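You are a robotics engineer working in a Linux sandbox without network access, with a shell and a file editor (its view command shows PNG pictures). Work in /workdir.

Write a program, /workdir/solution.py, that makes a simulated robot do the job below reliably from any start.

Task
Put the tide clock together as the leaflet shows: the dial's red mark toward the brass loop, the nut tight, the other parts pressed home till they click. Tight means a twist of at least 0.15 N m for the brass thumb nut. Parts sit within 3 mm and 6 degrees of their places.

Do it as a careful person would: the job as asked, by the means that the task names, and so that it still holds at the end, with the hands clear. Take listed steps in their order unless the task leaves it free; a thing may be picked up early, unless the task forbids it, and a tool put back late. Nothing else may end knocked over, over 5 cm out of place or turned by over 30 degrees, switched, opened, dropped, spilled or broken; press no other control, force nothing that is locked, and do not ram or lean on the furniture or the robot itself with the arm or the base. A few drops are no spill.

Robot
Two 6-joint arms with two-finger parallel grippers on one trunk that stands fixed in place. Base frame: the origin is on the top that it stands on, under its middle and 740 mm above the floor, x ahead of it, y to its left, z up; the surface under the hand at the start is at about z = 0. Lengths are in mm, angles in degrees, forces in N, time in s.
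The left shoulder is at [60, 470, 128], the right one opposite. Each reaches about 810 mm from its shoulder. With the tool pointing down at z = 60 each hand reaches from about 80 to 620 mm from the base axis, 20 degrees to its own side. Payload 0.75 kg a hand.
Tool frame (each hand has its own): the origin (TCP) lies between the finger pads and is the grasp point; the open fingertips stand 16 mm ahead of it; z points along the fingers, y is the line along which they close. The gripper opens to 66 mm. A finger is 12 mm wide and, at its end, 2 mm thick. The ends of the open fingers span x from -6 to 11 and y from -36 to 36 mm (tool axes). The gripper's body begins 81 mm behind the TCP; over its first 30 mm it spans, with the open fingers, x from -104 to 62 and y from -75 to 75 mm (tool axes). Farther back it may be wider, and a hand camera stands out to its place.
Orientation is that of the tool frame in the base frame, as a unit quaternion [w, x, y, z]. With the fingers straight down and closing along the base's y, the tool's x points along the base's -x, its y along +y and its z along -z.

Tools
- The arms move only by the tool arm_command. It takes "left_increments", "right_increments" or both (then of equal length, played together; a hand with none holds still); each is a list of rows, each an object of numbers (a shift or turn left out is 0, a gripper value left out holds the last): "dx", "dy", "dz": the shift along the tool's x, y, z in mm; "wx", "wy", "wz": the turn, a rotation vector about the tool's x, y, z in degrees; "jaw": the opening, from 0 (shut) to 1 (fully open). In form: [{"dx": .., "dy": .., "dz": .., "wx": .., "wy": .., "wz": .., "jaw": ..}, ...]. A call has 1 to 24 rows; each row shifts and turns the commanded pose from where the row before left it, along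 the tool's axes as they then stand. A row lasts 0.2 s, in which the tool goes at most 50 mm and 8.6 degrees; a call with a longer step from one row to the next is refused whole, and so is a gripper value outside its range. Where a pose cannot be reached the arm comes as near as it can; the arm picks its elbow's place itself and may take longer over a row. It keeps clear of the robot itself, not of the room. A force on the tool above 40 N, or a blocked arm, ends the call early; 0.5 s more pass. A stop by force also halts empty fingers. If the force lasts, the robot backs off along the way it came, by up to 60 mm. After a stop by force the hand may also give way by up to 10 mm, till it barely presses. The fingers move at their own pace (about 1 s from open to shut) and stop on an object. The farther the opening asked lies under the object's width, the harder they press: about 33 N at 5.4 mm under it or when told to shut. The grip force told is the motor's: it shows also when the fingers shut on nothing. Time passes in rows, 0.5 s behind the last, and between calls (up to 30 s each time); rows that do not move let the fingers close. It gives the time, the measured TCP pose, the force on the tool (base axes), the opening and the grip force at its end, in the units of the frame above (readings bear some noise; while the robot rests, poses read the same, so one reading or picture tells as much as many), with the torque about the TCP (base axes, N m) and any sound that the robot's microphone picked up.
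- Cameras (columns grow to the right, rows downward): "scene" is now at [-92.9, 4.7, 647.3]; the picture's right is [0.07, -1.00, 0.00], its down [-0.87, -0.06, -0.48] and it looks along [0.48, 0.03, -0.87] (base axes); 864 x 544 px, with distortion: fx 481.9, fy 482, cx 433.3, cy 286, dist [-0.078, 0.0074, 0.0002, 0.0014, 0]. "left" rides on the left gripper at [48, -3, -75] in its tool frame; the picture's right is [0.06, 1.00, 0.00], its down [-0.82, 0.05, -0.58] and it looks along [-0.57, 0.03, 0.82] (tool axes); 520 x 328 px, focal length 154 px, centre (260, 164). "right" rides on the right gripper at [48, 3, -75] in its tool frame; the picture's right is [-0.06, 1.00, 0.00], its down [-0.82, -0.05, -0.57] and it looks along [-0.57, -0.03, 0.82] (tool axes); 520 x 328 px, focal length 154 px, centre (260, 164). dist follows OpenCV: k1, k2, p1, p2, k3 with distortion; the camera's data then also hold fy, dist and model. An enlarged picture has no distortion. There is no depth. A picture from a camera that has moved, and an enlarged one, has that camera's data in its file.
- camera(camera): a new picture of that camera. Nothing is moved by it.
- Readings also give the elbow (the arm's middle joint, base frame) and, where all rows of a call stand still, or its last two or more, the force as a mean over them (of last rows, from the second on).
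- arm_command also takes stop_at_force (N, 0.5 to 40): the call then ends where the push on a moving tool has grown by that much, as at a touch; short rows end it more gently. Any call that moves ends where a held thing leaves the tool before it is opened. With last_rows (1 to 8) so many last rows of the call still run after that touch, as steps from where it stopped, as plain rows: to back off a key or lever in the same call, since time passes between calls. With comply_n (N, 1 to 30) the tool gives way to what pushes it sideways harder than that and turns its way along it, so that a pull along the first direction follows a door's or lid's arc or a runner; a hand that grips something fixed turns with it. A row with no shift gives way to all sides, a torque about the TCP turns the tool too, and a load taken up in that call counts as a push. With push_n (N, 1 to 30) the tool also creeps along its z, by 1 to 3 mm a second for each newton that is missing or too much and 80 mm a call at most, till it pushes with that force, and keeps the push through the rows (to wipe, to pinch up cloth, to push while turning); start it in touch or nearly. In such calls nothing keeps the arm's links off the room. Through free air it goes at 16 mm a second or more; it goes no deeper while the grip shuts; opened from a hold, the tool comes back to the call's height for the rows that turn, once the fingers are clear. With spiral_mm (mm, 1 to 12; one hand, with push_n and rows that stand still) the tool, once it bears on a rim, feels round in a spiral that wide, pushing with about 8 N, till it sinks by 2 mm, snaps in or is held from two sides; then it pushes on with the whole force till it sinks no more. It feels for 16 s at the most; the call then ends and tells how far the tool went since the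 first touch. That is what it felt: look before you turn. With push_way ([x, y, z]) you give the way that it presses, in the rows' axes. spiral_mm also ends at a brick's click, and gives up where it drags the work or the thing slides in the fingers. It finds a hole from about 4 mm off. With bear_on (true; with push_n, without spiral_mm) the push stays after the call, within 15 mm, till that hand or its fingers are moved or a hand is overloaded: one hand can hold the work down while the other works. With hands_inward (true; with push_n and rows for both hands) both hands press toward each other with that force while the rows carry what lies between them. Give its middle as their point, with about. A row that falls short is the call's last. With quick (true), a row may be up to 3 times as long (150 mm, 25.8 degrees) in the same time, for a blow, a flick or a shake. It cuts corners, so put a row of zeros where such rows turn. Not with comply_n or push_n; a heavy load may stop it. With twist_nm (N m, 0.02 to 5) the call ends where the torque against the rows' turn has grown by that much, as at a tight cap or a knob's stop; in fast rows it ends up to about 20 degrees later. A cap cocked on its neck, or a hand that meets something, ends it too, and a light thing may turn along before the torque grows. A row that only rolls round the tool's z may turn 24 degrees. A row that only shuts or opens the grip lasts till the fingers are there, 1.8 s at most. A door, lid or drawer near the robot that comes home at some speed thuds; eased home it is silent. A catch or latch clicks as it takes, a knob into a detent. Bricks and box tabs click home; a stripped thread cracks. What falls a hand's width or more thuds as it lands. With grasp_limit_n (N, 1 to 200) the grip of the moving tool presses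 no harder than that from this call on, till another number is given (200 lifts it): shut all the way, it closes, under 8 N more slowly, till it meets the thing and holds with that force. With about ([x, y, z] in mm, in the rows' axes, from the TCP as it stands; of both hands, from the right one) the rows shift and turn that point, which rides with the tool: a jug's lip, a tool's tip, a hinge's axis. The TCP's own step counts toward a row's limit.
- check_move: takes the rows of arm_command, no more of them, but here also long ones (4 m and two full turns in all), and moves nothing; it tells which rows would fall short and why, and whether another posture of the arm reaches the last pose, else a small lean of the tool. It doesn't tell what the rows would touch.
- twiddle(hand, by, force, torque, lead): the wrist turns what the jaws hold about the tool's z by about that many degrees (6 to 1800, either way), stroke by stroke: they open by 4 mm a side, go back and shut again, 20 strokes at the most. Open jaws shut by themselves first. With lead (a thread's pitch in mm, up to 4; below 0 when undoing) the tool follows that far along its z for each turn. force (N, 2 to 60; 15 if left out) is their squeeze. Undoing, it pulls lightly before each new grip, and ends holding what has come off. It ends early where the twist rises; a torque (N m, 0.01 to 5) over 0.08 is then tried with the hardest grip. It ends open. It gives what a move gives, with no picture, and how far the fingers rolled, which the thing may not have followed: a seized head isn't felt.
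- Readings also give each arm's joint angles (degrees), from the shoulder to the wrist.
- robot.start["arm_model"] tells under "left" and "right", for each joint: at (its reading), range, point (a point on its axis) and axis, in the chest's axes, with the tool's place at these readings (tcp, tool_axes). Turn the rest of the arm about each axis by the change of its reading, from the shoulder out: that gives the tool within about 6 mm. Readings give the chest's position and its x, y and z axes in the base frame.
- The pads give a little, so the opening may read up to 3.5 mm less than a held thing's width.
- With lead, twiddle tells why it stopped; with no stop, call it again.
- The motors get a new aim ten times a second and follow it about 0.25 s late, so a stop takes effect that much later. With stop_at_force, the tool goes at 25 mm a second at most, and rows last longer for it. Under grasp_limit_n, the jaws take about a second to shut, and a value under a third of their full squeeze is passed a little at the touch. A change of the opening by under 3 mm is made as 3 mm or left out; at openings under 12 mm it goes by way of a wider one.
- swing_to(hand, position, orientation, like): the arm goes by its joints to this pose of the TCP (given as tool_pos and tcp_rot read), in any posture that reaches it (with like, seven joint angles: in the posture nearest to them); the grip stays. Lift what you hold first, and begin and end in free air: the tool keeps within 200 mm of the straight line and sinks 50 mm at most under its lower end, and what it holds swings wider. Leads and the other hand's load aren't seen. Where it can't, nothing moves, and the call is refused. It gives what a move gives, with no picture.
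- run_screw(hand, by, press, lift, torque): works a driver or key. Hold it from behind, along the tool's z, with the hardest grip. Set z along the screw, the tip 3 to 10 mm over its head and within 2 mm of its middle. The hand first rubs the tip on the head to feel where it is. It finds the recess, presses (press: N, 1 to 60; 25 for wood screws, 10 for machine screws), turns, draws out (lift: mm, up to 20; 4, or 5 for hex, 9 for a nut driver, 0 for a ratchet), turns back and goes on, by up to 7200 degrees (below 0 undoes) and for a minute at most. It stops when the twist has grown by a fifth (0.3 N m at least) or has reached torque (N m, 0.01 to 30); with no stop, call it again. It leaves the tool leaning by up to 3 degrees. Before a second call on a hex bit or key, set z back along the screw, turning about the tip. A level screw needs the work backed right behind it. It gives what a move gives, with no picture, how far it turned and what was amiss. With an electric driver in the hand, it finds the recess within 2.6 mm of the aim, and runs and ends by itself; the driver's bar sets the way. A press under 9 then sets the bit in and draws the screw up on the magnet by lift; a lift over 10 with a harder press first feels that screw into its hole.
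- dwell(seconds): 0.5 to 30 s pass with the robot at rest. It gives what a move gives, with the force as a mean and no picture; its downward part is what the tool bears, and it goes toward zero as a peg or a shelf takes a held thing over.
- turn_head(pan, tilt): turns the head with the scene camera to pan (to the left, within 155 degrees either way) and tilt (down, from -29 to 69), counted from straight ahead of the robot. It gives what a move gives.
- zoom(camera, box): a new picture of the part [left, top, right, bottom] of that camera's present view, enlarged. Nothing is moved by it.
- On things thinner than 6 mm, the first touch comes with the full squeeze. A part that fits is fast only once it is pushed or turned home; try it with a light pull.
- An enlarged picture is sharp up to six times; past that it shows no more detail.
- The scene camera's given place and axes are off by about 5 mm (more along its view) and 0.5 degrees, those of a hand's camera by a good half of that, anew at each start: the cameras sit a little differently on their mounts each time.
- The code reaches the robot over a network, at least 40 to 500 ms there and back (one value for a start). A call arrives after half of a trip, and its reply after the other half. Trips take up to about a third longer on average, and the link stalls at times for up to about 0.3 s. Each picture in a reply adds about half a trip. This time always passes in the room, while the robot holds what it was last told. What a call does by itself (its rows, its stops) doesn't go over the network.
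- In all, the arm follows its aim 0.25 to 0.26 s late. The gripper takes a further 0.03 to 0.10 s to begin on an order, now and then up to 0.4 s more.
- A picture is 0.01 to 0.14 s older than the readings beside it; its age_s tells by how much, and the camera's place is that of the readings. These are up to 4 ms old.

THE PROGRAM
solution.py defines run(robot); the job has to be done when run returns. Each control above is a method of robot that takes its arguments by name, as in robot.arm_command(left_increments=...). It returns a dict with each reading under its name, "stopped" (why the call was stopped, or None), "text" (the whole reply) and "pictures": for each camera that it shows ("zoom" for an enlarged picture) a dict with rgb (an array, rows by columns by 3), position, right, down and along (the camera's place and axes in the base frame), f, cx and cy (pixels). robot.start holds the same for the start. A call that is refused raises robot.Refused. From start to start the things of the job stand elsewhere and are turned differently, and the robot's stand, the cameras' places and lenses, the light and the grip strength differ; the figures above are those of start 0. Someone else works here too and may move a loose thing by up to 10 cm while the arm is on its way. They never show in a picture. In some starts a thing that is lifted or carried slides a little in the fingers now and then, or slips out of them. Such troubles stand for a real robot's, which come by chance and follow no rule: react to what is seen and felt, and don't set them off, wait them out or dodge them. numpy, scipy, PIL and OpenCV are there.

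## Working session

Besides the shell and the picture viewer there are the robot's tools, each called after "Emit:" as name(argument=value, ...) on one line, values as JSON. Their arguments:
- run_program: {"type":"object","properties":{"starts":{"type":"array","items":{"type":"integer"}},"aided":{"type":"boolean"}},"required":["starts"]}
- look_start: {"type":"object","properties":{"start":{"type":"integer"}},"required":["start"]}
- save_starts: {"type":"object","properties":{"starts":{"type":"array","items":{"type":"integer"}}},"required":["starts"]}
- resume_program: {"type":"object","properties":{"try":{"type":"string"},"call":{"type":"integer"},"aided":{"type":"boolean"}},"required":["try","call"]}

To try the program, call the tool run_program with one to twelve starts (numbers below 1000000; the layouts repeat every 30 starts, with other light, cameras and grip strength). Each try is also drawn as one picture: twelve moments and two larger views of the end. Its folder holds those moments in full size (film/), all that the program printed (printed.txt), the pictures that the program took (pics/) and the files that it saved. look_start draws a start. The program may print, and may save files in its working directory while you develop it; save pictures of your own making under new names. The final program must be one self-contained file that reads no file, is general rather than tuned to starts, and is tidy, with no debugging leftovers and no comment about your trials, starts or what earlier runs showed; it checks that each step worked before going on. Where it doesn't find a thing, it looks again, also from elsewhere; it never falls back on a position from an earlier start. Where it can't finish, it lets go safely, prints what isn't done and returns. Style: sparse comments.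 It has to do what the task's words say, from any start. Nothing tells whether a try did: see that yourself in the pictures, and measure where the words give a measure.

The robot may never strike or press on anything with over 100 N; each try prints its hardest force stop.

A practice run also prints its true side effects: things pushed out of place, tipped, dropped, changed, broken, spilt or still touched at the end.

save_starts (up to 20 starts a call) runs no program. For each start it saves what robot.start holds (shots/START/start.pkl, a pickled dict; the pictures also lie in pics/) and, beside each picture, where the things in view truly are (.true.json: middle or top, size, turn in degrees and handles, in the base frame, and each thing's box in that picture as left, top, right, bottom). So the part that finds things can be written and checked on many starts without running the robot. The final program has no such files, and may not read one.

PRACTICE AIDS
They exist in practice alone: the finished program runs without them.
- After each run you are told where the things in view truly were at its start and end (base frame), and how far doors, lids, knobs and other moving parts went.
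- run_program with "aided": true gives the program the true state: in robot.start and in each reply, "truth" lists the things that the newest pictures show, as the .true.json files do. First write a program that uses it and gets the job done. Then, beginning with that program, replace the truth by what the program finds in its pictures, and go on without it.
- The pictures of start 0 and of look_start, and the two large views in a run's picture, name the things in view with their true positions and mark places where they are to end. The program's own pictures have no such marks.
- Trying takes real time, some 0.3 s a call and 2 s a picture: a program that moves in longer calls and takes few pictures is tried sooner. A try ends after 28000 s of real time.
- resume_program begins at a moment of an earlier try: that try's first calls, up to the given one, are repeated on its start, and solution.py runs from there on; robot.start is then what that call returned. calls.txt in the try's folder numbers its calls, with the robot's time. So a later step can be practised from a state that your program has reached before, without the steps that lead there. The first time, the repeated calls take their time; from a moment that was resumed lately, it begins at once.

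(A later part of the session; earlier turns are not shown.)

Emit:
run_program(starts=[120,121,122,123,124,125,127,128,132,133,134,135])

```text
start 120: the program ran to its end; ended at 949 s after 696 calls; force stops 0; side effects: none; picture: runs/044_start120/film.png
truly, at the start (base frame, mm): tide clock case middle [371.0, 64.0, 21.0], turned -87.0 degrees; tide dial middle [378.0, 294.0, 6.0], turned -119.0 degrees; clock cell middle [201.0, 32.0, 7.0], turned 15.0 degrees; clock movement middle [200.0, 293.0, 23.0], turned 37.0 degrees; brass thumb nut middle [216.0, 166.0, 4.0], turned -1.0 degrees; red clock hand middle [118.0, -179.0, 6.0], turned -65.0 degrees; blue clock rim middle [376.0, -156.0, 9.0], turned -80.0 degrees; cell cradle middle [205.0, -65.0, 7.0], turned -90.0 degrees; leaflet middle [589.0, 70.0, 133.0], turned -90.0 degrees; green hopper middle [405.0, -325.0, 25.0], turned -90.0 degrees; white sleeve middle [310.0, -340.0, 11.0], turned -90.0 degrees; grounds tray middle [210.0, -359.0, 19.0], turned -180.0 degrees; cone burr middle [320.0, -420.0, 13.0], turned -90.0 degrees; ring burr middle [410.0, -420.0, 10.0], turned -90.0 degrees
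truly, at the end (base frame, mm): tide clock case middle [366.0, 65.0, 21.0], turned -86.0 degrees; tide dial middle [352.0, 64.0, 35.0], turned -86.0 degrees; brass thumb nut middle [351.0, 64.0, 45.0], turned 98.0 degrees; red clock hand middle [370.0, 65.0, 57.0], turned -86.0 degrees; blue clock rim middle [351.0, 64.0, 45.0], turned -66.0 degrees; grounds tray middle [210.0, -359.0, 19.0], turned -180.0 degrees; white sleeve middle [310.0, -340.0, 11.0], turned -90.0 degrees; cone burr middle [320.0, -420.0, 13.0], turned -90.0 degrees; green hopper middle [405.0, -325.0, 25.0], turned -90.0 degrees; cell cradle middle [205.0, -65.0, 7.0], turned -90.0 degrees; ring burr middle [410.0, -420.0, 10.0], turned -90.0 degrees; table mill box middle [370.0, -540.0, 95.0], turned -90.0 degrees
undone []

start 121: the program ran to its end; ended at 785 s after 571 calls; force stops 0; side effects: none; picture: runs/044_start121/film.png
truly, at the start (base frame, mm): tide clock case middle [397.0, 29.0, 21.0], turned -84.0 degrees; tide dial middle [421.0, 236.0, 6.0], turned -87.0 degrees; clock cell middle [212.0, 41.0, 7.0], turned -95.0 degrees; clock movement middle [204.0, 126.0, 23.0], turned -161.0 degrees; brass thumb nut middle [82.0, 247.0, 4.0], turned 74.0 degrees; red clock hand middle [161.0, -167.0, 6.0], turned -77.0 degrees; blue clock rim middle [397.0, -216.0, 9.0], turned -86.0 degrees; cell cradle middle [255.0, -115.0, 7.0], turned -90.0 degrees; leaflet middle [626.0, 49.0, 133.0], turned -88.0 degrees; white sleeve middle [360.0, -390.0, 11.0], turned -90.0 degrees; grounds tray middle [260.0, -409.0, 19.0], turned -180.0 degrees; green hopper middle [455.0, -375.0, 25.0], turned -90.0 degrees
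truly, at the end (base frame, mm): tide clock case middle [395.0, 34.0, 21.0], turned -84.0 degrees; tide dial middle [380.0, 33.0, 35.0], turned -84.0 degrees; clock cell middle [430.0, 38.0, 20.0], turned -84.0 degrees; clock movement middle [380.0, 33.0, 35.0], turned -174.0 degrees; brass thumb nut middle [380.0, 33.0, 45.0], turned -170.0 degrees; red clock hand middle [399.0, 35.0, 57.0], turned -84.0 degrees; blue clock rim middle [380.0, 33.0, 45.0], turned -90.0 degrees; grounds tray middle [260.0, -409.0, 19.0], turned -180.0 degrees; white sleeve middle [360.0, -390.0, 11.0], turned -90.0 degrees; cell cradle middle [255.0, -115.0, 7.0], turned -90.0 degrees; cone burr middle [370.0, -470.0, 13.0], turned -90.0 degrees; green hopper middle [455.0, -375.0, 25.0], turned -90.0 degrees; ring burr middle [460.0, -470.0, 10.0], turned -90.0 degrees; table mill box middle [420.0, -590.0, 95.0], turned -90.0 degrees
undone []

start 122: the program ran to its end; ended at 661 s after 579 calls; force stops 0; side effects: none; picture: runs/044_start122/film.png
truly, at the start (base frame, mm): tide clock case middle [382.0, 108.0, 21.0], turned 65.0 degrees; tide dial middle [505.0, 340.0, 6.0], turned -77.0 degrees; clock cell middle [180.0, 126.0, 7.0], turned -14.0 degrees; clock movement middle [181.0, -7.0, 23.0], turned 127.0 degrees; brass thumb nut middle [144.0, 243.0, 4.0], turned 0.0 degrees; red clock hand middle [171.0, -200.0, 6.0], turned -89.0 degrees; blue clock rim middle [396.0, -141.0, 9.0], turned -88.0 degrees; cell cradle middle [255.0, -115.0, 7.0], turned -90.0 degrees; leaflet middle [635.0, -15.0, 133.0], turned -90.0 degrees; green hopper middle [455.0, -375.0, 25.0], turned -90.0 degrees; white sleeve middle [360.0, -390.0, 11.0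], turned -90.0 degrees; grounds tray middle [260.0, -409.0, 19.0], turned -180.0 degrees
truly, at the end (base frame, mm): tide clock case middle [310.0, 173.0, 21.0], turned 67.0 degrees; tide dial middle [324.0, 167.0, 35.0], turned 67.0 degrees; clock cell middle [277.0, 187.0, 21.0], turned 67.0 degrees; clock movement middle [324.0, 167.0, 35.0], turned 157.0 degrees; brass thumb nut middle [324.0, 167.0, 45.0], turned 114.0 degrees; red clock hand middle [306.0, 175.0, 57.0], turned 67.0 degrees; blue clock rim middle [324.0, 167.0, 45.0], turned -83.0 degrees; grounds tray middle [260.0, -409.0, 19.0], turned -180.0 degrees; white sleeve middle [360.0, -390.0, 11.0], turned -90.0 degrees; cell cradle middle [255.0, -115.0, 7.0], turned -90.0 degrees; cone burr middle [370.0, -470.0, 13.0], turned -90.0 degrees; green hopper middle [455.0, -375.0, 25.0], turned -90.0 degrees; ring burr middle [460.0, -470.0, 10.0], turned -90.0 degrees; table mill box middle [420.0, -590.0, 95.0], turned -90.0 degrees
undone []

start 123: the program ran to its end; ended at 627 s after 528 calls; force stops 0; side effects: none; picture: runs/044_start123/film.png
truly, at the start (base frame, mm): tide clock case middle [348.0, 89.0, 21.0], turned -81.0 degrees; tide dial middle [380.0, 390.0, 6.0], turned 22.0 degrees; clock cell middle [119.0, 189.0, 7.0], turned -149.0 degrees; clock movement middle [286.0, 242.0, 23.0], turned -140.0 degrees; brass thumb nut middle [99.0, -3.0, 4.0], turned -82.0 degrees; red clock hand middle [148.0, -189.0, 6.0], turned 86.0 degrees; blue clock rim middle [341.0, -163.0, 9.0], turned -84.0 degrees; cell cradle middle [205.0, -65.0, 7.0], turned -90.0 degrees; green hopper middle [405.0, -325.0, 25.0], turned -90.0 degrees; white sleeve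 middle [310.0, -340.0, 11.0], turned -90.0 degrees; leaflet middle [589.0, 70.0, 133.0], turned -90.0 degrees; grounds tray middle [210.0, -359.0, 19.0], turned -180.0 degrees; cone burr middle [320.0, -420.0, 13.0], turned -90.0 degrees; ring burr middle [410.0, -420.0, 10.0], turned -90.0 degrees
truly, at the end (base frame, mm): tide clock case middle [346.0, 92.0, 21.0], turned -83.0 degrees; tide dial middle [332.0, 90.0, 35.0], turned -83.0 degrees; clock movement middle [332.0, 90.0, 35.0], turned -172.0 degrees; brass thumb nut middle [332.0, 90.0, 45.0], turned 23.0 degrees; red clock hand middle [350.0, 92.0, 57.0], turned -82.0 degrees; blue clock rim middle [332.0, 90.0, 45.0], turned -86.0 degrees; grounds tray middle [210.0, -359.0, 19.0], turned -180.0 degrees; white sleeve middle [310.0, -340.0, 11.0], turned -90.0 degrees; cone burr middle [320.0, -420.0, 13.0], turned -90.0 degrees; green hopper middle [405.0, -325.0, 25.0], turned -90.0 degrees; ring burr middle [410.0, -420.0, 10.0], turned -90.0 degrees; cell cradle middle [205.0, -65.0, 7.0], turned -90.0 degrees; table mill box middle [370.0, -540.0, 95.0], turned -90.0 degrees
undone []

start 124: the program ran to its end; ended at 661 s after 501 calls; force stops 0; side effects: none; picture: runs/044_start124/film.png
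truly, at the start (base frame, mm): tide clock case middle [343.0, 142.0, 21.0], turned -105.0 degrees; tide dial middle [261.0, 506.0, 6.0], turned -48.0 degrees; clock cell middle [276.0, 359.0, 7.0], turned -88.0 degrees; clock movement middle [350.0, 347.0, 23.0], turned 108.0 degrees; brass thumb nut middle [111.0, 272.0, 4.0], turned 174.0 degrees; red clock hand middle [118.0, 32.0, 6.0], turned 166.0 degrees; blue clock rim middle [343.0, -116.0, 9.0], turned 89.0 degrees; cell cradle middle [205.0, -15.0, 7.0], turned -90.0 degrees; leaflet middle [577.0, 69.0, 133.0], turned -89.0 degrees; green hopper middle [405.0, -275.0, 25.0], turned -90.0 degrees; white sleeve middle [310.0, -290.0, 11.0], turned -90.0 degrees; grounds tray middle [210.0, -309.0, 19.0], turned -180.0 degrees; cone burr middle [320.0, -370.0, 13.0], turned -90.0 degrees; ring burr middle [410.0, -370.0, 10.0], turned -90.0 degrees
truly, at the end (base frame, mm): tide clock case middle [338.0, 147.0, 21.0], turned -106.0 degrees; tide dial middle [324.0, 151.0, 35.0], turned -106.0 degrees; clock cell middle [373.0, 137.0, 21.0], turned -106.0 degrees; clock movement middle [324.0, 151.0, 35.0], turned 74.0 degrees; brass thumb nut middle [324.0, 151.0, 45.0], turned -80.0 degrees; red clock hand middle [342.0, 145.0, 57.0], turned -106.0 degrees; blue clock rim middle [324.0, 151.0, 45.0], turned 79.0 degrees; grounds tray middle [210.0, -309.0, 19.0], turned -180.0 degrees; white sleeve middle [310.0, -290.0, 11.0], turned -90.0 degrees; cone burr middle [320.0, -370.0, 13.0], turned -90.0 degrees; green hopper middle [405.0, -275.0, 25.0], turned -90.0 degrees; table mill box middle [370.0, -490.0, 95.0], turned -90.0 degrees; ring burr middle [410.0, -370.0, 10.0], turned -90.0 degrees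; cell cradle middle [205.0, -15.0, 7.0], turned -90.0 degrees
undone []

start 125: the program ran to its end; ended at 634 s after 514 calls; force stops 0; side effects: none; picture: runs/044_start125/film.png
truly, at the start (base frame, mm): tide clock case middle [334.0, 37.0, 21.0], turned -80.0 degrees; tide dial middle [267.0, 319.0, 6.0], turned 2.0 degrees; clock cell middle [197.0, -196.0, 7.0], turned 18.0 degrees; clock movement middle [146.0, 48.0, 23.0], turned -110.0 degrees; brass thumb nut middle [46.0, 143.0, 4.0], turned 74.0 degrees; red clock hand middle [121.0, -144.0, 6.0], turned -37.0 degrees; blue clock rim middle [353.0, -208.0, 9.0], turned -88.0 degrees; green hopper middle [405.0, -375.0, 25.0], turned -90.0 degrees; white sleeve middle [310.0, -390.0, 11.0], turned -90.0 degrees; leaflet middle [575.0, 104.0, 133.0], turned -86.0 degrees; ring burr middle [410.0, -470.0, 10.0], turned -90.0 degrees; cone burr middle [320.0, -470.0, 13.0], turned -90.0 degrees; grounds tray middle [210.0, -409.0, 19.0], turned -180.0 degrees; cell cradle middle [205.0, -115.0, 7.0], turned -90.0 degrees; table mill box middle [370.0, -590.0, 95.0], turned -90.0 degrees; leaflet middle [589.0, -590.0, 133.0], turned -90.0 degrees
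truly, at the end (base frame, mm): tide clock case middle [334.0, 41.0, 21.0], turned -80.0 degrees; tide dial middle [320.0, 38.0, 35.0], turned -79.0 degrees; brass thumb nut middle [319.0, 38.0, 45.0], turned -142.0 degrees; red clock hand middle [338.0, 41.0, 57.0], turned -80.0 degrees; blue clock rim middle [319.0, 38.0, 45.0], turned -86.0 degrees; grounds tray middle [210.0, -409.0, 19.0], turned -180.0 degrees; white sleeve middle [310.0, -390.0, 11.0], turned -90.0 degrees; cell cradle middle [205.0, -115.0, 7.0], turned -90.0 degrees; green hopper middle [405.0, -375.0, 25.0], turned -90.0 degrees; cone burr middle [320.0, -470.0, 13.0], turned -90.0 degrees; ring burr middle [410.0, -470.0, 10.0], turned -90.0 degrees; table mill box middle [370.0, -590.0, 95.0], turned -90.0 degrees; leaflet middle [575.0, 104.0, 133.0], turned -86.0 degrees
undone []

start 127: the program ran to its end; ended at 832 s after 608 calls; force stops 0; side effects: none; picture: runs/044_start127/film.png
truly, at the start (base frame, mm): tide clock case middle [361.0, 85.0, 21.0], turned -94.0 degrees; tide dial middle [335.0, 306.0, 6.0], turned -140.0 degrees; clock cell middle [158.0, 34.0, 7.0], turned -124.0 degrees; clock movement middle [131.0, 199.0, 23.0], turned -166.0 degrees; brass thumb nut middle [81.0, 105.0, 4.0], turned -92.0 degrees; red clock hand middle [66.0, -83.0, 6.0], turned 98.0 degrees; blue clock rim middle [374.0, -148.0, 9.0], turned -87.0 degrees; cell cradle middle [205.0, -65.0, 7.0], turned -90.0 degrees; green hopper middle [405.0, -325.0, 25.0], turned -90.0 degrees; white sleeve middle [310.0, -340.0, 11.0], turned -90.0 degrees; leaflet middle [589.0, 70.0, 133.0], turned -90.0 degrees; grounds tray middle [210.0, -359.0, 19.0],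 turned -180.0 degrees; cone burr middle [320.0, -420.0, 13.0], turned -90.0 degrees; ring burr middle [410.0, -420.0, 10.0], turned -90.0 degrees
truly, at the end (base frame, mm): tide clock case middle [359.0, 88.0, 21.0], turned -94.0 degrees; tide dial middle [345.0, 89.0, 35.0], turned -94.0 degrees; brass thumb nut middle [344.0, 89.0, 45.0], turned -59.0 degrees; red clock hand middle [363.0, 88.0, 57.0], turned -94.0 degrees; blue clock rim middle [344.0, 89.0, 45.0], turned -101.0 degrees; grounds tray middle [210.0, -359.0, 19.0], turned -180.0 degrees; white sleeve middle [310.0, -340.0, 11.0], turned -90.0 degrees; cone burr middle [320.0, -420.0, 13.0], turned -90.0 degrees; green hopper middle [405.0, -325.0, 25.0], turned -90.0 degrees; ring burr middle [410.0, -420.0, 10.0], turned -90.0 degrees; cell cradle middle [205.0, -65.0, 7.0], turned -90.0 degrees; table mill box middle [370.0, -540.0, 95.0], turned -90.0 degrees
undone []

start 128: the program ran to its end; ended at 764 s after 648 calls; force stops 0; side effects: none; picture: runs/044_start128/film.png
truly, at the start (base frame, mm): tide clock case middle [335.0, 166.0, 21.0], turned -102.0 degrees; tide dial middle [386.0, 442.0, 6.0], turned -75.0 degrees; clock cell middle [150.0, 229.0, 7.0], turned -49.0 degrees; clock movement middle [230.0, 402.0, 23.0], turned -126.0 degrees; brass thumb nut middle [35.0, 288.0, 4.0], turned -162.0 degrees; red clock hand middle [100.0, 153.0, 6.0], turned -78.0 degrees; blue clock rim middle [335.0, -96.0, 9.0], turned -86.0 degrees; table mill box middle [370.0, -490.0, 95.0], turned -90.0 degrees; ring burr middle [410.0, -370.0, 10.0], turned -90.0 degrees; leaflet middle [589.0, -490.0, 133.0], turned -90.0 degrees; cone burr middle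 [320.0, -370.0, 13.0], turned -90.0 degrees; green hopper middle [405.0, -275.0, 25.0], turned -90.0 degrees; white sleeve middle [310.0, -290.0, 11.0], turned -90.0 degrees; black crank middle [330.0, -653.0, 11.0], turned -90.0 degrees; grounds tray middle [210.0, -309.0, 19.0], turned -180.0 degrees; leaflet middle [572.0, 73.0, 133.0], turned -88.0 degrees
truly, at the end (base frame, mm): tide clock case middle [337.0, 164.0, 21.0], turned -102.0 degrees; tide dial middle [323.0, 167.0, 35.0], turned -102.0 degrees; brass thumb nut middle [322.0, 167.0, 45.0], turned -21.0 degrees; red clock hand middle [341.0, 163.0, 57.0], turned -102.0 degrees; blue clock rim middle [322.0, 167.0, 45.0], turned -88.0 degrees; grounds tray middle [210.0, -309.0, 19.0], turned -180.0 degrees; white sleeve middle [310.0, -290.0, 11.0], turned -90.0 degrees; cone burr middle [320.0, -370.0, 13.0], turned -90.0 degrees; green hopper middle [405.0, -275.0, 25.0], turned -90.0 degrees; table mill box middle [370.0, -490.0, 95.0], turned -90.0 degrees; ring burr middle [410.0, -370.0, 10.0], turned -90.0 degrees; cell cradle middle [205.0, -15.0, 7.0], turned -90.0 degrees
undone []

start 132: the program ran to its end; ended at 655 s after 519 calls; force stops 0; side effects: none; picture: runs/044_start132/film.png
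truly, at the start (base frame, mm): tide clock case middle [390.0, 23.0, 21.0], turned -91.0 degrees; tide dial middle [440.0, 243.0, 6.0], turned 176.0 degrees; clock cell middle [108.0, -168.0, 7.0], turned -60.0 degrees; clock movement middle [142.0, 172.0, 23.0], turned 93.0 degrees; brass thumb nut middle [279.0, 269.0, 4.0], turned -31.0 degrees; red clock hand middle [148.0, -24.0, 6.0], turned -112.0 degrees; blue clock rim middle [399.0, -199.0, 9.0], turned -113.0 degrees; cell cradle middle [255.0, -115.0, 7.0], turned -90.0 degrees; white sleeve middle [360.0, -390.0, 11.0], turned -90.0 degrees; green hopper middle [455.0, -375.0, 25.0], turned -90.0 degrees; grounds tray middle [260.0, -409.0, 19.0], turned -180.0 degrees; leaflet middle [639.0, 20.0, 133.0], turned -90.0 degrees; cone burr middle [370.0, -470.0, 13.0], turned -90.0 degrees; ring burr middle [460.0, -470.0, 10.0], turned -90.0 degrees
truly, at the end (base frame, mm): tide clock case middle [388.0, 27.0, 21.0], turned -90.0 degrees; tide dial middle [373.0, 27.0, 35.0], turned -90.0 degrees; clock movement middle [373.0, 27.0, 35.0], turned 90.0 degrees; brass thumb nut middle [373.0, 27.0, 45.0], turned 64.0 degrees; red clock hand middle [392.0, 27.0, 57.0], turned -90.0 degrees; blue clock rim middle [373.0, 27.0, 45.0], turned -122.0 degrees; grounds tray middle [260.0, -409.0, 19.0], turned -180.0 degrees; white sleeve middle [360.0, -390.0, 11.0], turned -90.0 degrees; cell cradle middle [255.0, -115.0, 7.0], turned -90.0 degrees; cone burr middle [370.0, -470.0, 13.0], turned -90.0 degrees; green hopper middle [455.0, -375.0, 25.0], turned -90.0 degrees; ring burr middle [460.0, -470.0, 10.0], turned -90.0 degrees; table mill box middle [420.0, -590.0, 95.0], turned -90.0 degrees
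undone []

start 133: the program ran to its end; ended at 608 s after 562 calls; force stops 0; side effects: none; picture: runs/044_start133/film.png
truly, at the start (base frame, mm): tide clock case middle [348.0, 100.0, 21.0], turned -93.0 degrees; tide dial middle [300.0, 341.0, 6.0], turned -114.0 degrees; clock cell middle [219.0, -199.0, 7.0], turned 80.0 degrees; clock movement middle [115.0, 320.0, 23.0], turned 103.0 degrees; brass thumb nut middle [155.0, 41.0, 4.0], turned 9.0 degrees; red clock hand middle [155.0, 195.0, 6.0], turned -59.0 degrees; blue clock rim middle [344.0, -154.0, 9.0], turned -90.0 degrees; leaflet middle [566.0, 49.0, 133.0], turned -90.0 degrees; cell cradle middle [205.0, -65.0, 7.0], turned -90.0 degrees; green hopper middle [405.0, -325.0, 25.0], turned -90.0 degrees; white sleeve middle [310.0, -340.0, 11.0], turned -90.0 degrees; grounds tray middle [210.0, -359.0, 19.0], turned -180.0 degrees; cone burr middle [320.0, -420.0, 13.0], turned -90.0 degrees; ring burr middle [410.0, -420.0, 10.0], turned -90.0 degrees; table mill box middle [370.0, -540.0, 95.0], turned -90.0 degrees
truly, at the end (base frame, mm): tide clock case middle [348.0, 103.0, 21.0], turned -93.0 degrees; tide dial middle [333.0, 104.0, 35.0], turned -93.0 degrees; brass thumb nut middle [333.0, 104.0, 45.0], turned 146.0 degrees; red clock hand middle [352.0, 103.0, 57.0], turned -93.0 degrees; blue clock rim middle [333.0, 104.0, 45.0], turned -102.0 degrees; grounds tray middle [210.0, -359.0, 19.0], turned -180.0 degrees; white sleeve middle [310.0, -340.0, 11.0], turned -90.0 degrees; cone burr middle [320.0, -420.0, 13.0], turned -90.0 degrees; green hopper middle [405.0, -325.0, 25.0], turned -90.0 degrees; ring burr middle [410.0, -420.0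, 10.0], turned -90.0 degrees; cell cradle middle [205.0, -65.0, 7.0], turned -90.0 degrees; table mill box middle [370.0, -540.0, 95.0], turned -90.0 degrees
undone []

start 134: the program ran to its end; ended at 889 s after 723 calls; force stops 0; side effects: none; picture: runs/044_start134/film.png
truly, at the start (base frame, mm): tide clock case middle [408.0, 17.0, 21.0], turned -91.0 degrees; tide dial middle [348.0, 351.0, 6.0], turned 18.0 degrees; clock cell middle [314.0, 162.0, 7.0], turned 3.0 degrees; clock movement middle [234.0, -23.0, 23.0], turned -94.0 degrees; brass thumb nut middle [177.0, 352.0, 4.0], turned 6.0 degrees; red clock hand middle [149.0, -220.0, 6.0], turned 104.0 degrees; blue clock rim middle [415.0, -184.0, 9.0], turned -86.0 degrees; cell cradle middle [255.0, -115.0, 7.0], turned -90.0 degrees; leaflet middle [626.0, 34.0, 133.0], turned -91.0 degrees; green hopper middle [455.0, -375.0, 25.0], turned -90.0 degrees; white sleeve middle [360.0, -390.0, 11.0], turned -90.0 degrees; grounds tray middle [260.0, -409.0, 19.0], turned -180.0 degrees
truly, at the end (base frame, mm): tide clock case middle [392.0, 102.0, 21.0], turned -93.0 degrees; tide dial middle [377.0, 103.0, 35.0], turned -93.0 degrees; clock cell middle [427.0, 101.0, 20.0], turned -92.0 degrees; clock movement middle [377.0, 103.0, 35.0], turned 177.0 degrees; brass thumb nut middle [377.0, 103.0, 45.0], turned 125.0 degrees; red clock hand middle [396.0, 102.0, 57.0], turned -92.0 degrees; blue clock rim middle [377.0, 103.0, 45.0], turned -116.0 degrees; grounds tray middle [260.0, -409.0, 19.0], turned -180.0 degrees; white sleeve middle [360.0, -390.0, 11.0], turned -90.0 degrees; cell cradle middle [255.0, -115.0, 7.0], turned -90.0 degrees; cone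 burr middle [370.0, -470.0, 13.0], turned -90.0 degrees; green hopper middle [455.0, -375.0, 25.0], turned -90.0 degrees; ring burr middle [460.0, -470.0, 10.0], turned -90.0 degrees; table mill box middle [420.0, -590.0, 95.0], turned -90.0 degrees
undone []

start 135: the program ran to its end; ended at 771 s after 637 calls; force stops 0; side effects: none; picture: runs/044_start135/film.png
truly, at the start (base frame, mm): tide clock case middle [345.0, 91.0, 21.0], turned -94.0 degrees; tide dial middle [358.0, 368.0, 6.0], turned 135.0 degrees; clock cell middle [169.0, 19.0, 7.0], turned 108.0 degrees; clock movement middle [88.0, 313.0, 23.0], turned -86.0 degrees; brass thumb nut middle [134.0, 114.0, 4.0], turned -27.0 degrees; red clock hand middle [102.0, -54.0, 6.0], turned 40.0 degrees; blue clock rim middle [369.0, -135.0, 9.0], turned 10.0 degrees; cell cradle middle [205.0, -65.0, 7.0], turned -90.0 degrees; green hopper middle [405.0, -325.0, 25.0], turned -90.0 degrees; white sleeve middle [310.0, -340.0, 11.0], turned -90.0 degrees; leaflet middle [589.0, 70.0, 133.0], turned -90.0 degrees; grounds tray middle [210.0, -359.0, 19.0], turned -180.0 degrees; cone burr middle [320.0, -420.0, 13.0], turned -90.0 degrees; ring burr middle [410.0, -420.0, 10.0], turned -90.0 degrees
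truly, at the end (base frame, mm): tide clock case middle [391.0, 44.0, 21.0], turned -93.0 degrees; tide dial middle [376.0, 45.0, 35.0], turned -93.0 degrees; brass thumb nut middle [376.0, 45.0, 45.0], turned 85.0 degrees; red clock hand middle [395.0, 44.0, 57.0], turned -92.0 degrees; blue clock rim middle [376.0, 45.0, 45.0], turned -2.0 degrees; grounds tray middle [210.0, -359.0, 19.0], turned -180.0 degrees; white sleeve middle [310.0, -340.0, 11.0], turned -90.0 degrees; cone burr middle [320.0, -420.0, 13.0], turned -90.0 degrees; green hopper middle [405.0, -325.0, 25.0], turned -90.0 degrees; cell cradle middle [205.0, -65.0, 7.0], turned -90.0 degrees; ring burr middle [410.0, -420.0, 10.0], turned -90.0 degrees; table mill box middle [370.0, -540.0, 95.0], turned -90.0 degrees
undone []
```

```bash
cd /workdir; for d in runs/044_*; do echo "== $d snaps $(grep -c 'heard: snap' $d/log.txt) other: $(grep 'heard' $d/log.txt | grep -v snap | sed 's/.*heard/heard/' | tr '\n' ';') tries: $(grep '^=====' $d/log.txt | tr -d '=' | tr '\n' ' ')"; grep -E '^(cell|movement|dial|nut|hand|rim): ' $d/log.txt; grep -E "arm_command" $d/log.txt | grep -v heard | cut -c1-170; grep -B3 -m1 "DONE nut" $d/log.txt >/dev/null; grep " roll " $d/log.txt | tail -3 | awk '{printf "%s ", $7}'; echo; done
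```

```text
== runs/044_start120 snaps 4 other:  tries:  cell 1  cell 2  movement 1  movement 2  movement 3  movement 4  movement 5  movement 6  dial 1  dial 2  dial 3  nut 1  hand 1  hand 2  rim 1  rim 2  rim 3 
movement: stopped in row 12 (left hand): the held thing left the tool; the commanded pose is now the measured one
movement: the fingers don't get round the movement
dial: the dial isn't where it was
    >> 88 arm_command stopped in row 12 (left hand): the held thing left the tool; the commanded pose is now the measured one
0.100 0.269 0.272 
== runs/044_start121 snaps 4 other:  tries:  cell 1  cell 2  movement 1  movement 2  dial 1  dial 2  nut 1  hand 1  hand 2  rim 1  rim 2  rim 3 
0.148 0.221 0.308 
== runs/044_start122 snaps 4 other:  tries:  cell 1  cell 2  cell 3  movement 1  movement 2  dial 1  dial 2  nut 1  hand 1  hand 2  hand 3  rim 1  rim 2  rim 3  rim 4 
cell: the case isn't where it was
0.126 0.235 0.284 
== runs/044_start123 snaps 4 other:  tries:  cell 1  cell 2  movement 1  movement 2  dial 1  dial 2  nut 1  nut 2  hand 1  hand 2  rim 1  rim 2  rim 3 
nut: the nut isn't where it was
0.184 0.254 0.343 
== runs/044_start124 snaps 4 other:  tries:  cell 1  cell 2  movement 1  movement 2  dial 1  dial 2  nut 1  hand 1  hand 2  rim 1  rim 2  rim 3 
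0.088 0.218 0.311 
== runs/044_start125 snaps 4 other:  tries:  cell 1  cell 2  movement 1  movement 2  dial 1  dial 2  nut 1  hand 1  hand 2  rim 1  rim 2  rim 3 
0.188 0.267 0.337 
== runs/044_start127 snaps 4 other:  tries:  cell 1  cell 2  movement 1  movement 2  dial 1  dial 2  dial 3  nut 1  nut 2  hand 1  hand 2  rim 1  rim 2  rim 3 
dial: stopped in row 4 (left hand): the held thing left the tool; the commanded pose is now the measured one
nut: stopped in row 6 (left hand): the held thing left the tool; the commanded pose is now the measured one
    >> 155 arm_command stopped in row 4 (left hand): the held thing left the tool; the commanded pose is now the measured one
    >> 250 arm_command stopped in row 6 (left hand): the held thing left the tool; the commanded pose is now the measured one
0.108 0.219 0.280 
== runs/044_start128 snaps 4 other:  tries:  cell 1  cell 2  cell 3  movement 1  movement 2  movement 3  dial 1  dial 2  nut 1  hand 1  hand 2  rim 1  rim 2  rim 3 
movement: the movement doesn't go onto its seat
0.192 0.262 0.330 
== runs/044_start132 snaps 4 other:  tries:  cell 1  cell 2  movement 1  movement 2  dial 1  dial 2  nut 1  hand 1  hand 2  rim 1  rim 2  rim 3 
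0.182 0.292 0.350 
== runs/044_start133 snaps 4 other:  tries:  cell 1  cell 2  cell 3  movement 1  movement 2  dial 1  dial 2  nut 1  hand 1  hand 2  rim 1  rim 2  rim 3 
cell: the cell isn't where it was
0.191 0.232 0.312 
== runs/044_start134 snaps 4 other:  tries:  cell 1  cell 2  movement 1  movement 2  dial 1  dial 2  nut 1  nut 2  nut 3  hand 1  hand 2  rim 1  rim 2  rim 3 
nut: the nut isn't where it was
nut: the left arm has fallen short
    >> 303 arm_command left hand out of reach, approached as far as the arm can: row 2 (row 2: the arm would meet the robot's body; short by 4.0 mm and 1.0 degrees)
0.012 0.280 0.260 
== runs/044_start135 snaps 4 other:  tries:  cell 1  cell 2  cell 3  movement 1  movement 2  dial 1  dial 2  nut 1  hand 1  hand 2  rim 1  rim 2  rim 3 
cell: the case isn't where it was
0.168 0.271 0.329 
```

```bash
cd /workdir && awk '/===== nut 1/,/===== hand 1/' runs/044_start134/log.txt | grep -v check_move | cut -c1-190 | awk 'NR<62 || /roll/' | (head -62; echo ...; tail -14)
```

```text
===== nut 1
CHECKPOINT nut1 call 193
  ## locate case call 194 t 258
    look 67 scene dial sup 0.98 mark 1.00 n 166 chi 1 [0.0 -0.0 0.1 | 0.0 -0.0 -0.0] at [392.3  17.2  28.9] -90.2 tilt 0  
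    look 68 scene case sup 0.93 mark 1.00 n 119 chi 1 [-0.1 -0.0 -0.1 | 0.0 -0.0 -0.0] at [392.5  16.8  -0.1] -90.1 tilt 0  
  ## locate nut call 195 t 258
    look 69 scene nut sup 0.94 mark 0.94 n 104 chi 3 [0.0 0.0 -0.0 | -0.0 0.0 -0.0] at [173.4 350.7  -0. ] -0.0 tilt 0  
  ## bring nut call 196 t 258
    plan nut [173. 351.] -> [393.  17.] cost 1.4 left lean 0 0 twists [-3, -120] span 582
  ## pick left nut  call 231 t 258
    look 70 left nut sup 0.75 mark 0.75 n 104 chi 2 [0.2 -0.1 -0.1 | 0.0 0.0 0.0] at [173.7 350.7  -0.1] 0.0 tilt 0  
    look 71 left nut sup 0.00 mark 0.00 n 104 chi 0 [0.0 -0.0 0.0 | 0.0 0.0 0.0] at [173.5 350.7  -0. ] -0.0 tilt 0  BAD
    look 72 left nut sup 0.00 mark 0.00 n 81 chi 0 [1.9 0.2 0.0 | 0.0 0.0 0.0] at [175.4 351.   -0. ] -0.0 tilt 0  BAD
nut: the nut isn't where it was
===== nut 2
CHECKPOINT nut2 call 237
  ## locate nut call 241 t 283
  ## survey scene  nut call 242 t 283
    look 73 scene nut sup 1.00 mark 1.00 n 104 chi 3 [0.5 0.7 0.1 | -0.0 0.0 -0.0] at [102.9 337.    0.1] -0.0 tilt 0 probe 
    look 74 scene nut sup 1.00 mark 1.00 n 104 chi 2 [0.1 -0.0 0.0 | -0.0 0.0 -0.0] at [102.9 337.    0. ] -0.0 tilt 0  
  ## locate case call 244 t 283
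    look 75 scene dial sup 0.98 mark 1.00 n 166 chi 0 [0.0 -0.0 0.1 | 0.0 -0.0 -0.0] at [392.3  17.2  28.9] -90.2 tilt 0  
    look 76 scene case sup 0.93 mark 1.00 n 119 chi 1 [-0.0 -0.0 -0.0 | 0.0 -0.0 0.0] at [392.6  16.8  -0.1] -90.1 tilt 0  
  ## locate nut call 245 t 283
    look 77 scene nut sup 0.98 mark 0.98 n 104 chi 2 [-0.0 -0.0 0.0 | -0.0 0.0 -0.0] at [102.9 337.    0. ] -0.0 tilt 0  
  ## bring nut call 246 t 283
    plan nut [103. 337.] -> [393.  17.] cost 8.2 left lean 0 0 twists [-9, -120] span 582
  ## pick left nut  call 292 t 283
    look 78 left nut sup 0.81 mark 0.81 n 104 chi 4 [0.6 -0.2 0.6 | -0.0 -0.1 -0.0] at [103.5 336.8   0.7] -0.0 tilt 0  
    look 79 left nut sup 0.72 mark 0.72 n 104 chi 5 [0.1 0.0 -0.5 | 0.0 0.1 0.0] at [103.  337.   -0.5] -0.0 tilt 0  
      step 299 l [1.8 -0.2 0.8 | 0.8 0.2 0.3] z 20.1 F [-0.3  0.1  1.4]
      step 300 l [1.4 -0.2 1.0 | 1.0 0.5 0.2] z 18.3 F [0.4 0.5 1.6]
      step 301 l [-1.1 -0.1 -0.6 | 1.3 1.0 -0.1] z 16.7 F [-0.5  1.6  0.4]
      step 302 l [2.3 -2.7 2.5 | -0.7 -0.5 -0.3] z 19.8 F [ 1.4 -1.9 -0.3]
    >> 303 arm_command left hand out of reach, approached as far as the arm can: row 2 (row 2: the arm would meet the robot's body; short by 4.0 mm and 1.0 degrees)
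    grasp nut 42.9 [1.8 -2.2 2.0 | -0.7 -0.5 -0.1]
nut: the left arm has fallen short
===== nut 3
CHECKPOINT nut3 call 303
  ## locate case call 307 t 320
    look 80 scene dial sup 0.98 mark 1.00 n 166 chi 0 [0.0 -0.0 0.0 | 0.0 -0.0 -0.0] at [392.4  17.2  28.9] -90.2 tilt 0  
    look 81 scene case sup 0.94 mark 1.00 n 119 chi 1 [-0.0 -0.0 -0.0 | 0.0 -0.0 -0.0] at [392.6  16.8  -0.1] -90.1 tilt 0  
  ## locate nut call 308 t 320
    look 82 scene nut sup 0.97 mark 0.97 n 104 chi 2 [-0.0 0.0 0.0 | -0.0 0.0 -0.0] at [103. 337.   0.] -0.0 tilt 0  
  ## bring nut call 309 t 320
    plan nut [103. 337.] -> [393.  17.] cost 10.9 left lean 0 0 twists [11, -120] span 582
    plan nut [103. 337.] -> [142.   0.] cost 9.7 left lean 0 0 twists [11, -117] span 489
  ## pick left nut  call 333 t 320
    look 83 left nut sup 0.73 mark 0.73 n 104 chi 4 [0.5 -0.2 0.0 | 0.0 -0.1 -0.0] at [103.5 336.8   0.1] -0.0 tilt 0  
    look 84 left nut sup 0.83 mark 0.83 n 104 chi 3 [0.1 0.1 0.3 | 0.1 -0.0 0.0] at [103.1 337.1   0.3] -0.0 tilt 0  
      step 340 l [0.6 0.6 0.5 | 0.5 -0.1 -0.1] z 19.8 F [-0.4  0.6  0.6]
      step 341 l [0.6 -1.4 0.9 | 0.3 -0.2 -0.3] z 18.2 F [1.3 0.6 0.2]
      step 342 l [-0.4 1.6 -0.8 | 1.3 0.5 -0.0] z 16.5 F [0.1 0.5 0.1]
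      step 343 l [1.3 -2.4 1.4 | -0.2 -0.1 -0.1] z 18.7 F [ 0.9  0.  -0.7]
      step 344 l [-0.4 0.0 -0.2 | 0.7 0.4 -0.1] z 17.2 F [ 0.3 -1.4  0.9]
    grasp nut 26.8 [-0.5 0.1 -0.2 | 0.7 0.4 -0.1]
    look 85 left nut sup 0.94 mark 0.94 n 85 chi 0 [0.1 0.2 -0.1 | 0.2 -0.2 -0.0] at [103.5 336.5  25.4] -0.0 tilt 1  
    held True [0.1 0.1 0.1 | -0.2 0.1 0.0] w 26.8
  ## insert left nut call 347 t 348
  ## approach left nut call 347 t 348
    look 86 left dial sup 0.93 mark 1.00 n 123 chi 0 [0.2 0.1 0.1 | 0.0 -0.0 0.1] at [392.5  17.3  29. ] -90.2 tilt 0  
      roll 387 280 twist 159 tq 0.061 F [ 2.1 -5.1 12.2] z 64.2 w 26.8
...
      roll 534 4 twist -146 tq 0.260 F [ 2.1 -3.8 10. ] z 51.8 w 26.8
```

```bash
cd /workdir && awk '/===== movement 1/,/===== movement 3/' runs/044_start128/log.txt | grep -v check_move | cut -c1-150 | head -130
```

```text
===== movement 1
CHECKPOINT movement1 call 99
  ## locate case call 100 t 116
    look 39 scene case sup 0.96 mark 0.97 n 374 chi 0 [0.1 -0.0 -0.0 | -0.0 -0.0 -0.0] at [322.7 168.5   0. ] -101.7 tilt 0  
  ## locate movement call 101 t 116
    look 40 scene movement sup 0.93 mark 0.79 n 106 chi 2 [-0.1 -0.1 -0.1 | -0.0 -0.0 -0.0] at [231.7 401.1  -0.1] 54.6 tilt 0  
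  ## bring movement call 102 t 116
    plan movement [232. 401.] -> [323. 168.] cost 0.1 left lean 0 0 twists [14, -36] span 419
  ## pick left movement  call 109 t 116
    look 41 left movement sup 0.93 mark 0.93 n 106 chi 8 [2.0 0.7 -0.0 | 0.1 -0.3 0.0] at [233.7 401.9  -0. ] 54.6 tilt 0  
    look 42 left movement sup 0.76 mark 0.96 n 105 chi 2 [-0.1 -0.2 0.4 | 0.0 -0.0 0.0] at [232.1 401.4   0.3] 54.5 tilt 0  
      step 116 l [0.5 -1.4 0.6 | -0.1 0.5 0.3] z 23.4 F [-0.1  1.3  0.5]
      step 117 l [0.5 0.3 0.4 | 0.5 0.8 -0.2] z 21.2 F [ 0.9 -0.3  0.6]
    grasp movement 52.8 [0.4 0.5 0.4 | 0.7 0.9 -0.2]
    look 43 left movement sup 0.90 mark 0.75 n 93 chi 1 [-0.3 0.3 0.6 | 0.2 0.6 -0.1] at [232.4 401.2  28. ] 54.4 tilt 0  
    held True [0.4 0.0 -0.5 | 0.2 0.6 0.1] w 52.8
  ## insert left movement call 120 t 130
  ## approach left movement call 120 t 130
    look 44 left case sup 0.92 mark 0.97 n 181 chi 1 [-0.4 0.1 0.1 | 0.0 0.1 -0.1] at [322.3 168.8   0.1] -101.8 tilt 0  
    look 45 left movement sup 0.77 mark 0.86 n 93 chi 0 [0.0 0.0 -0.0 | 0.1 0.2 0.2] at [323.  169.8  69.4] 78.6 tilt 1  
    held True [-0.0 0.0 0.0 | -0.1 0.2 -0.2] w 52.8
    look 46 left case sup 0.91 mark 0.97 n 137 chi 1 [0.1 -0.1 0.1 | 0.0 0.1 0.0] at [322.7 168.6   0.2] -101.8 tilt 0  
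    look 47 left movement sup 0.67 mark 0.89 n 92 chi 17 [2.1 -0.3 0.6 | -0.8 -5.7 -0.3] at [326.2 167.6  24.1] 77.9 tilt 6 slip4 
    held True [-2.0 0.1 -0.4 | -0.4 -5.8 0.3] w 52.8
      step 129 l [-1.4 -0.4 0.3 | -0.6 -0.1 -0.0] z 20.7 F [-2.2  2.5 -1.4]
      step 130 l [1.0 1.1 -0.0 | -0.3 -0.5 -0.3] z 20.4 F [-0.5  0.5 -0.1]
      step 131 l [0.3 -0.3 0.3 | -0.6 -0.3 -0.1] z 20.7 F [ 0.   0.5 -0.2]
      step 132 l [0.1 -0.3 0.0 | -0.5 -0.2 0.2] z 18.2 F [-0.9  1.5 -0.2]
      step 133 l [-0.2 0.2 0.1 | -0.2 0.1 0.2] z 15.9 F [-2.1  1.9  1.7]
      step 134 l [-0.1 0.3 2.4 | -0.1 -0.0 0.1] z 15.8 F [-2.9  2.4  5.7]
      step 135 l [0.0 0.2 2.5 | -0.1 -0.0 0.1] z 15.8 F [-2.6  3.   7.7]
      step 137 l [0.9 -0.1 0.1 | -0.2 -0.3 -0.1] z 18.1 F [ 2.8 -3.1 -1.8]
    look 48 left case sup 0.92 mark 0.97 n 143 chi 1 [-0.2 0.4 -0.1 | 0.0 0.0 -0.1] at [322.5 169.   -0. ] -101.9 tilt 0  
    look 49 left movement sup 0.79 mark 0.96 n 91 chi 1 [0.0 -0.1 1.5 | -0.2 -0.7 0.0] at [325.  168.6  19.7] 78.1 tilt 1 slip1 
    held True [0.1 -0.1 -1.5 | 0.1 -0.7 -0.0] w 52.8
      step 140 l [0.8 -0.3 -0.2 | -0.5 -0.8 0.2] z 18.0 F [0.4 0.9 1.2]
      step 141 l [-0.2 0.7 -0.3 | -0.3 -0.6 0.1] z 17.9 F [ 1.2 -0.2 -0.7]
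      step 142 l [-0.1 0.5 -0.2 | -0.3 -0.6 0.1] z 18.0 F [-0.1  0.6 -0.9]
      step 143 l [0.0 -0.2 1.8 | -0.4 -0.6 0.1] z 17.3 F [-2.2  2.2  4.8]
      step 144 l [0.0 -0.2 2.5 | -0.4 -0.6 0.1] z 17.3 F [-1.2  1.2  3.9]
      step 145 l [0.1 -0.2 2.4 | -0.3 -0.6 0.1] z 17.2 F [-1.6  0.7  8.1]
      step 147 l [-0.9 1.2 -2.3 | 0.2 0.2 -0.1] z 17.5 F [ 1.2 -1.4 -2.1]
    look 50 left case sup 0.98 mark 1.00 n 139 chi 1 [-0.3 0.2 0.1 | 0.0 0.0 0.1] at [322.3 169.1   0.1] -101.8 tilt 0  
    look 51 left movement sup 0.59 mark 0.82 n 92 chi 1 [-0.1 0.1 -0.1 | 0.0 -0.2 -0.0] at [321.8 170.   17.4] 78.0 tilt 1  
    held True [0.1 0.1 0.1 | -0.1 -0.2 -0.0] w 52.8
      step 150 l [0.7 0.0 -1.8 | -0.3 -1.0 -0.0] z 17.9 F [ 0.8 -0.5 -2.7]
      step 151 l [0.3 0.1 -0.2 | -0.4 -0.8 0.1] z 19.5 F [ 1.8 -0.6 -2.3]
      step 152 l [0.2 0.1 0.5 | -0.3 -0.7 -0.1] z 17.5 F [-1.2  2.3  0. ]
      step 153 l [0.2 0.1 2.1 | -0.4 -0.6 -0.0] z 17.1 F [-1.   1.2  5.9]
      step 154 l [0.3 0.0 2.4 | -0.4 -0.6 -0.0] z 17.0 F [-2.9  3.8  6.5]
      step 156 l [-0.0 -0.1 0.6 | -0.1 -0.2 -0.1] z 20.2 F [ 1.1 -1.9 -2. ]
    look 52 left case sup 0.91 mark 0.90 n 145 chi 2 [0.3 -0.1 -0.1 | 0.0 -0.0 -0.1] at [322.6 168.9  -0.1] -101.9 tilt 0  
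    look 53 left movement sup 0.78 mark 0.82 n 91 chi 4 [-0.1 -0.0 2.2 | -0.2 -1.2 0.1] at [322.9 168.4  22.4] 78.2 tilt 2 slip1 
    held True [0.3 -0.0 -2.2 | -0.1 -1.3 -0.1] w 52.8
      step 159 l [-1.3 -0.1 0.6 | -0.3 -0.2 0.2] z 20.1 F [-2.8  1.6 -0.4]
      step 160 l [0.6 0.2 0.5 | -0.3 -0.6 -0.0] z 20.0 F [-2.2 -0.6 -0.4]
      step 161 l [0.5 0.1 0.6 | -0.3 -0.6 -0.0] z 20.1 F [-0.9  1.1 -1.9]
      step 162 l [0.4 -0.4 0.8 | -0.0 -0.2 0.1] z 18.4 F [-3.1  3.8  3.1]
      step 163 l [0.8 -1.0 2.4 | -0.0 -0.2 0.1] z 18.3 F [-1.7  1.8  3.6]
      step 164 l [1.0 -1.2 2.2 | -0.0 -0.1 0.1] z 18.0 F [-2.2  2.5  5.9]
      step 166 l [0.5 -0.2 -1.0 | 0.1 0.1 -0.0] z 20.4 F [-0.3  0.7 -2. ]
    look 54 left case sup 0.92 mark 0.91 n 140 chi 1 [0.2 -0.2 0.1 | -0.0 -0.0 0.1] at [322.7 168.7   0.2] -101.8 tilt 0  
    look 55 left movement sup 0.75 mark 0.89 n 91 chi 1 [0.0 0.1 0.0 | 0.4 -0.5 -0.0] at [325.3 167.9  20.3] 78.1 tilt 1  
    held True [-0.0 0.1 -0.0 | -0.5 -0.4 -0.1] w 52.8
      step 169 l [1.2 -0.9 0.4 | 0.3 -0.1 0.1] z 20.9 F [-0.5  3.3 -1.2]
      step 170 l [0.5 -0.2 0.7 | 0.5 0.3 0.0] z 21.2 F [-1.4  2.3 -0.4]
      step 171 l [1.7 -1.1 0.4 | 0.5 0.0 0.0] z 19.1 F [-1.1  2.3  1.2]
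      step 172 l [1.6 -1.1 1.7 | 0.6 0.1 0.0] z 18.3 F [-0.9  2.3  2.7]
      step 173 l [1.6 -1.0 2.4 | 0.7 0.3 0.0] z 18.2 F [-1.2  2.4  6.4]
      step 174 l [1.9 -1.0 2.4 | 0.6 0.2 -0.1] z 18.1 F [-1.4  2.3  6.2]
      step 176 l [0.8 -0.0 -1.1 | -0.0 -0.1 0.0] z 19.5 F [ 1.2 -1.1 -2.7]
    look 56 left case sup 0.94 mark 0.97 n 142 chi 3 [-0.2 -0.4 0.1 | 0.0 0.0 -0.3] at [322.5 168.4   0.2] -102.1 tilt 0  
    look 57 left movement sup 0.67 mark 0.86 n 91 chi 2 [-0.2 -0.1 -0.1 | -0.4 0.6 0.0] at [324.5 167.4  19.3] 78.2 tilt 1  
    held True [0.2 -0.1 0.1 | 0.5 0.5 0.0] w 52.8
      step 179 l [1.0 -0.2 -0.0 | 0.4 0.3 -0.1] z 20.6 F [ 2.  -1.2 -1.5]
      step 180 l [0.5 -0.4 0.2 | 0.3 0.5 -0.0] z 20.8 F [-0.8  0.8 -0.5]
      step 181 l [0.1 -0.0 0.9 | 0.4 0.8 -0.0] z 21.5 F [-1.9  1.3 -0.7]
      step 182 l [0.7 -0.4 0.7 | 0.3 0.7 0.1] z 19.7 F [-0.8  1.9  1.2]
      step 183 l [0.8 -0.4 1.4 | 0.4 0.8 0.1] z 18.6 F [-1.5  2.3  2.6]
      step 184 l [0.8 -0.6 2.1 | 0.6 0.9 -0.2] z 18.2 F [-0.9  1.6  5.6]
      step 185 l [0.9 -0.5 2.5 | 0.6 1.1 -0.1] z 18.2 F [-1.2  2.7  5.2]
      step 187 l [-0.8 0.1 -2.3 | 0.0 0.1 0.1] z 19.1 F [ 0.7  0.5 -2.1]
    look 58 left case sup 0.94 mark 0.91 n 147 chi 1 [-0.1 -0.3 -0.1 | -0.0 -0.0 -0.0] at [322.4 168.2  -0.1] -102.1 tilt 0  
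    look 59 left movement sup 0.70 mark 0.89 n 92 chi 0 [-0.1 -0.1 -0.1 | -0.1 0.1 0.0] at [323.2 167.5  19.1] 77.9 tilt 2  
    held True [0.0 -0.1 0.1 | 0.1 0.1 -0.0] w 52.8
      step 190 l [1.5 -0.6 0.2 | -0.1 -0.1 -0.1] z 20.9 F [ 2.9 -3.2 -1. ]
      step 191 l [-2.4 0.4 1.0 | 0.3 0.8 -0.2] z 21.7 F [-1.9  1.9 -0.5]
      step 192 l [1.4 -1.2 0.8 | -0.1 -0.1 -0.2] z 21.5 F [-1.4  1.  -0.1]
      step 193 l [0.1 -0.2 1.1 | 0.1 0.4 0.0] z 21.8 F [-1.4 -0.2 -0.1]
      step 194 l [-0.1 -0.4 0.3 | 0.2 0.5 -0.0] z 19.6 F [-2.1  1.7 -0.2]
      step 195 l [1.2 -0.6 1.1 | 0.1 0.2 -0.1] z 18.2 F [-1.9  0.9  2.9]
      step 196 l [1.2 -0.8 2.4 | 0.1 0.2 -0.1] z 18.1 F [0.2 1.7 5.4]
      step 197 l [0.6 -0.6 2.5 | 0.3 0.6 -0.0] z 18.1 F [-0.1  0.5  3.9]
      step 199 l [-1.0 0.2 -1.2 | 0.2 0.3 -0.0] z 20.0 F [ 0.2 -0.1 -1.8]
    look 60 left case sup 0.98 mark 0.97 n 140 chi 0 [-0.1 0.1 -0.1 | 0.0 -0.0 -0.0] at [322.3 168.4  -0.1] -102.1 tilt 0  
    look 61 left movement sup 0.72 mark 0.93 n 92 chi 0 [0.0 0.0 -0.2 | 0.0 0.1 -0.0] at [321.4 169.2  19.9] 77.9 tilt 1  
    held True [-0.1 0.0 0.2 | -0.0 0.2 -0.0] w 52.8
      step 202 l [0.9 0.5 -0.4 | 0.4 0.8 0.1] z 20.2 F [-0.6  2.  -1.6]
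      step 203 l [1.2 0.6 -0.3 | 0.6 0.6 -0.2] z 20.3 F [ 0.6 -0.1 -0.7]
      step 204 l [1.0 0.2 -0.1 | 0.5 0.6 0.0] z 20.5 F [0.5 1.3 0. ]
      step 205 l [1.5 -0.6 0.2 | 0.3 0.4 0.0] z 20.8 F [1.6 1.5 0.5]
      step 206 l [0.4 -0.7 0.2 | 0.4 0.6 0.1] z 20.8 F [ 0.4  1.2 -0.5]
      step 207 l [0.2 -0.5 0.2 | 0.6 0.5 -0.1] z 20.8 F [-0.1  0.  -1.5]
      step 208 l [0.8 -0.6 0.2 | 0.6 0.6 0.0] z 18.5 F [-2.8  1.8  1.2]
      step 209 l [0.7 -0.6 2.3 | 0.8 0.8 -0.0] z 18.3 F [-0.7  3.   3.8]
      step 210 l [0.9 -0.6 2.0 | 0.8 0.9 0.1] z 17.8 F [-2.4  3.7  5.9]
      step 212 l [-0.9 0.0 -1.8 | 0.0 0.2 0.1] z 19.2 F [ 0.   0.1 -2.5]
movement: the movement doesn't go onto its seat
===== movement 2
CHECKPOINT movement2 call 212
  ## set_down left movement  call 213 t 238
    look 62 left movement sup 0.91 mark 0.86 n 92 chi 3 [-0.7 2.1 -2.9 | 7.1 2.4 -0.1] at [168.9  73.6  65.2] 17.9 tilt 8 slip6 
    held True [1.7 -0.0 3.2 | 0.1 7.5 0.1] w 52.8
      step 218 l [-1.7 2.2 -2.2 | 0.7 0.4 0.2] z 4.3 F [-0.4  2.8  0.6]
      step 219 l [0.2 -0.1 0.4 | 0.2 0.0 0.1] z 2.2 F [-0.7  1.1  0.1]
      step 220 l [-0.0 0.3 1.0 | 0.4 0.0 0.0] z 0.7 F [-0.3  1.7  2.4]
      step 221 l [-0.0 0.2 1.7 | 0.4 0.0 0.0] z 0.7 F [-1.8  3.1  6.4]
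      step 222 l [0.1 0.1 1.7 | 0.4 0.0 0.1] z 0.7 F [-1.8  2.7  4.4]
  ## locate case call 227 t 260
    look 63 scene case sup 0.95 mark 0.97 n 375 chi 22 [0.3 -1.7 0.0 | 0.0 0.0 -0.2] at [322.7 166.6   0.1] -102.2 tilt 0  
  ## locate movement call 228 t 260
    look 64 scene movement sup 0.96 mark 0.89 n 106 chi 1 [0.6 -0.4 0.0 | 0.0 0.0 -0.1] at [170.7  72.2   0. ] 18.4 tilt 0  
  ## bring movement call 229 t 260
    plan movement [170.  72.] -> [322. 167.] cost 0.1 left lean 0 0 twists [-2, -36] span 420
  ## pick left movement  call 232 t 260
    look 65 left movement sup 0.83 mark 0.96 n 106 chi 1 [-0.3 -0.1 0.3 | -0.0 0.1 0.1] at [170.   72.4   0.3] 18.5 tilt 0  
    look 66 left movement sup 0.91 mark 0.89 n 105 chi 2 [-0.2 0.1 0.3 | 0.0 -0.0 0.0] at [170.1  72.6   0.3] 18.5 tilt 0  
      step 239 l [0.3 0.4 1.5 | 0.1 0.1 0.1] z 24.3 F [-0.7  0.6  0.7]
      step 240 l [0.5 -0.7 1.1 | 0.0 0.1 0.1] z 21.9 F [-1.1  0.7  0.2]
      step 241 l [0.1 0.9 -0.1 | 0.5 0.2 -0.0] z 20.7 F [-0.9  1.3  0.6]
```

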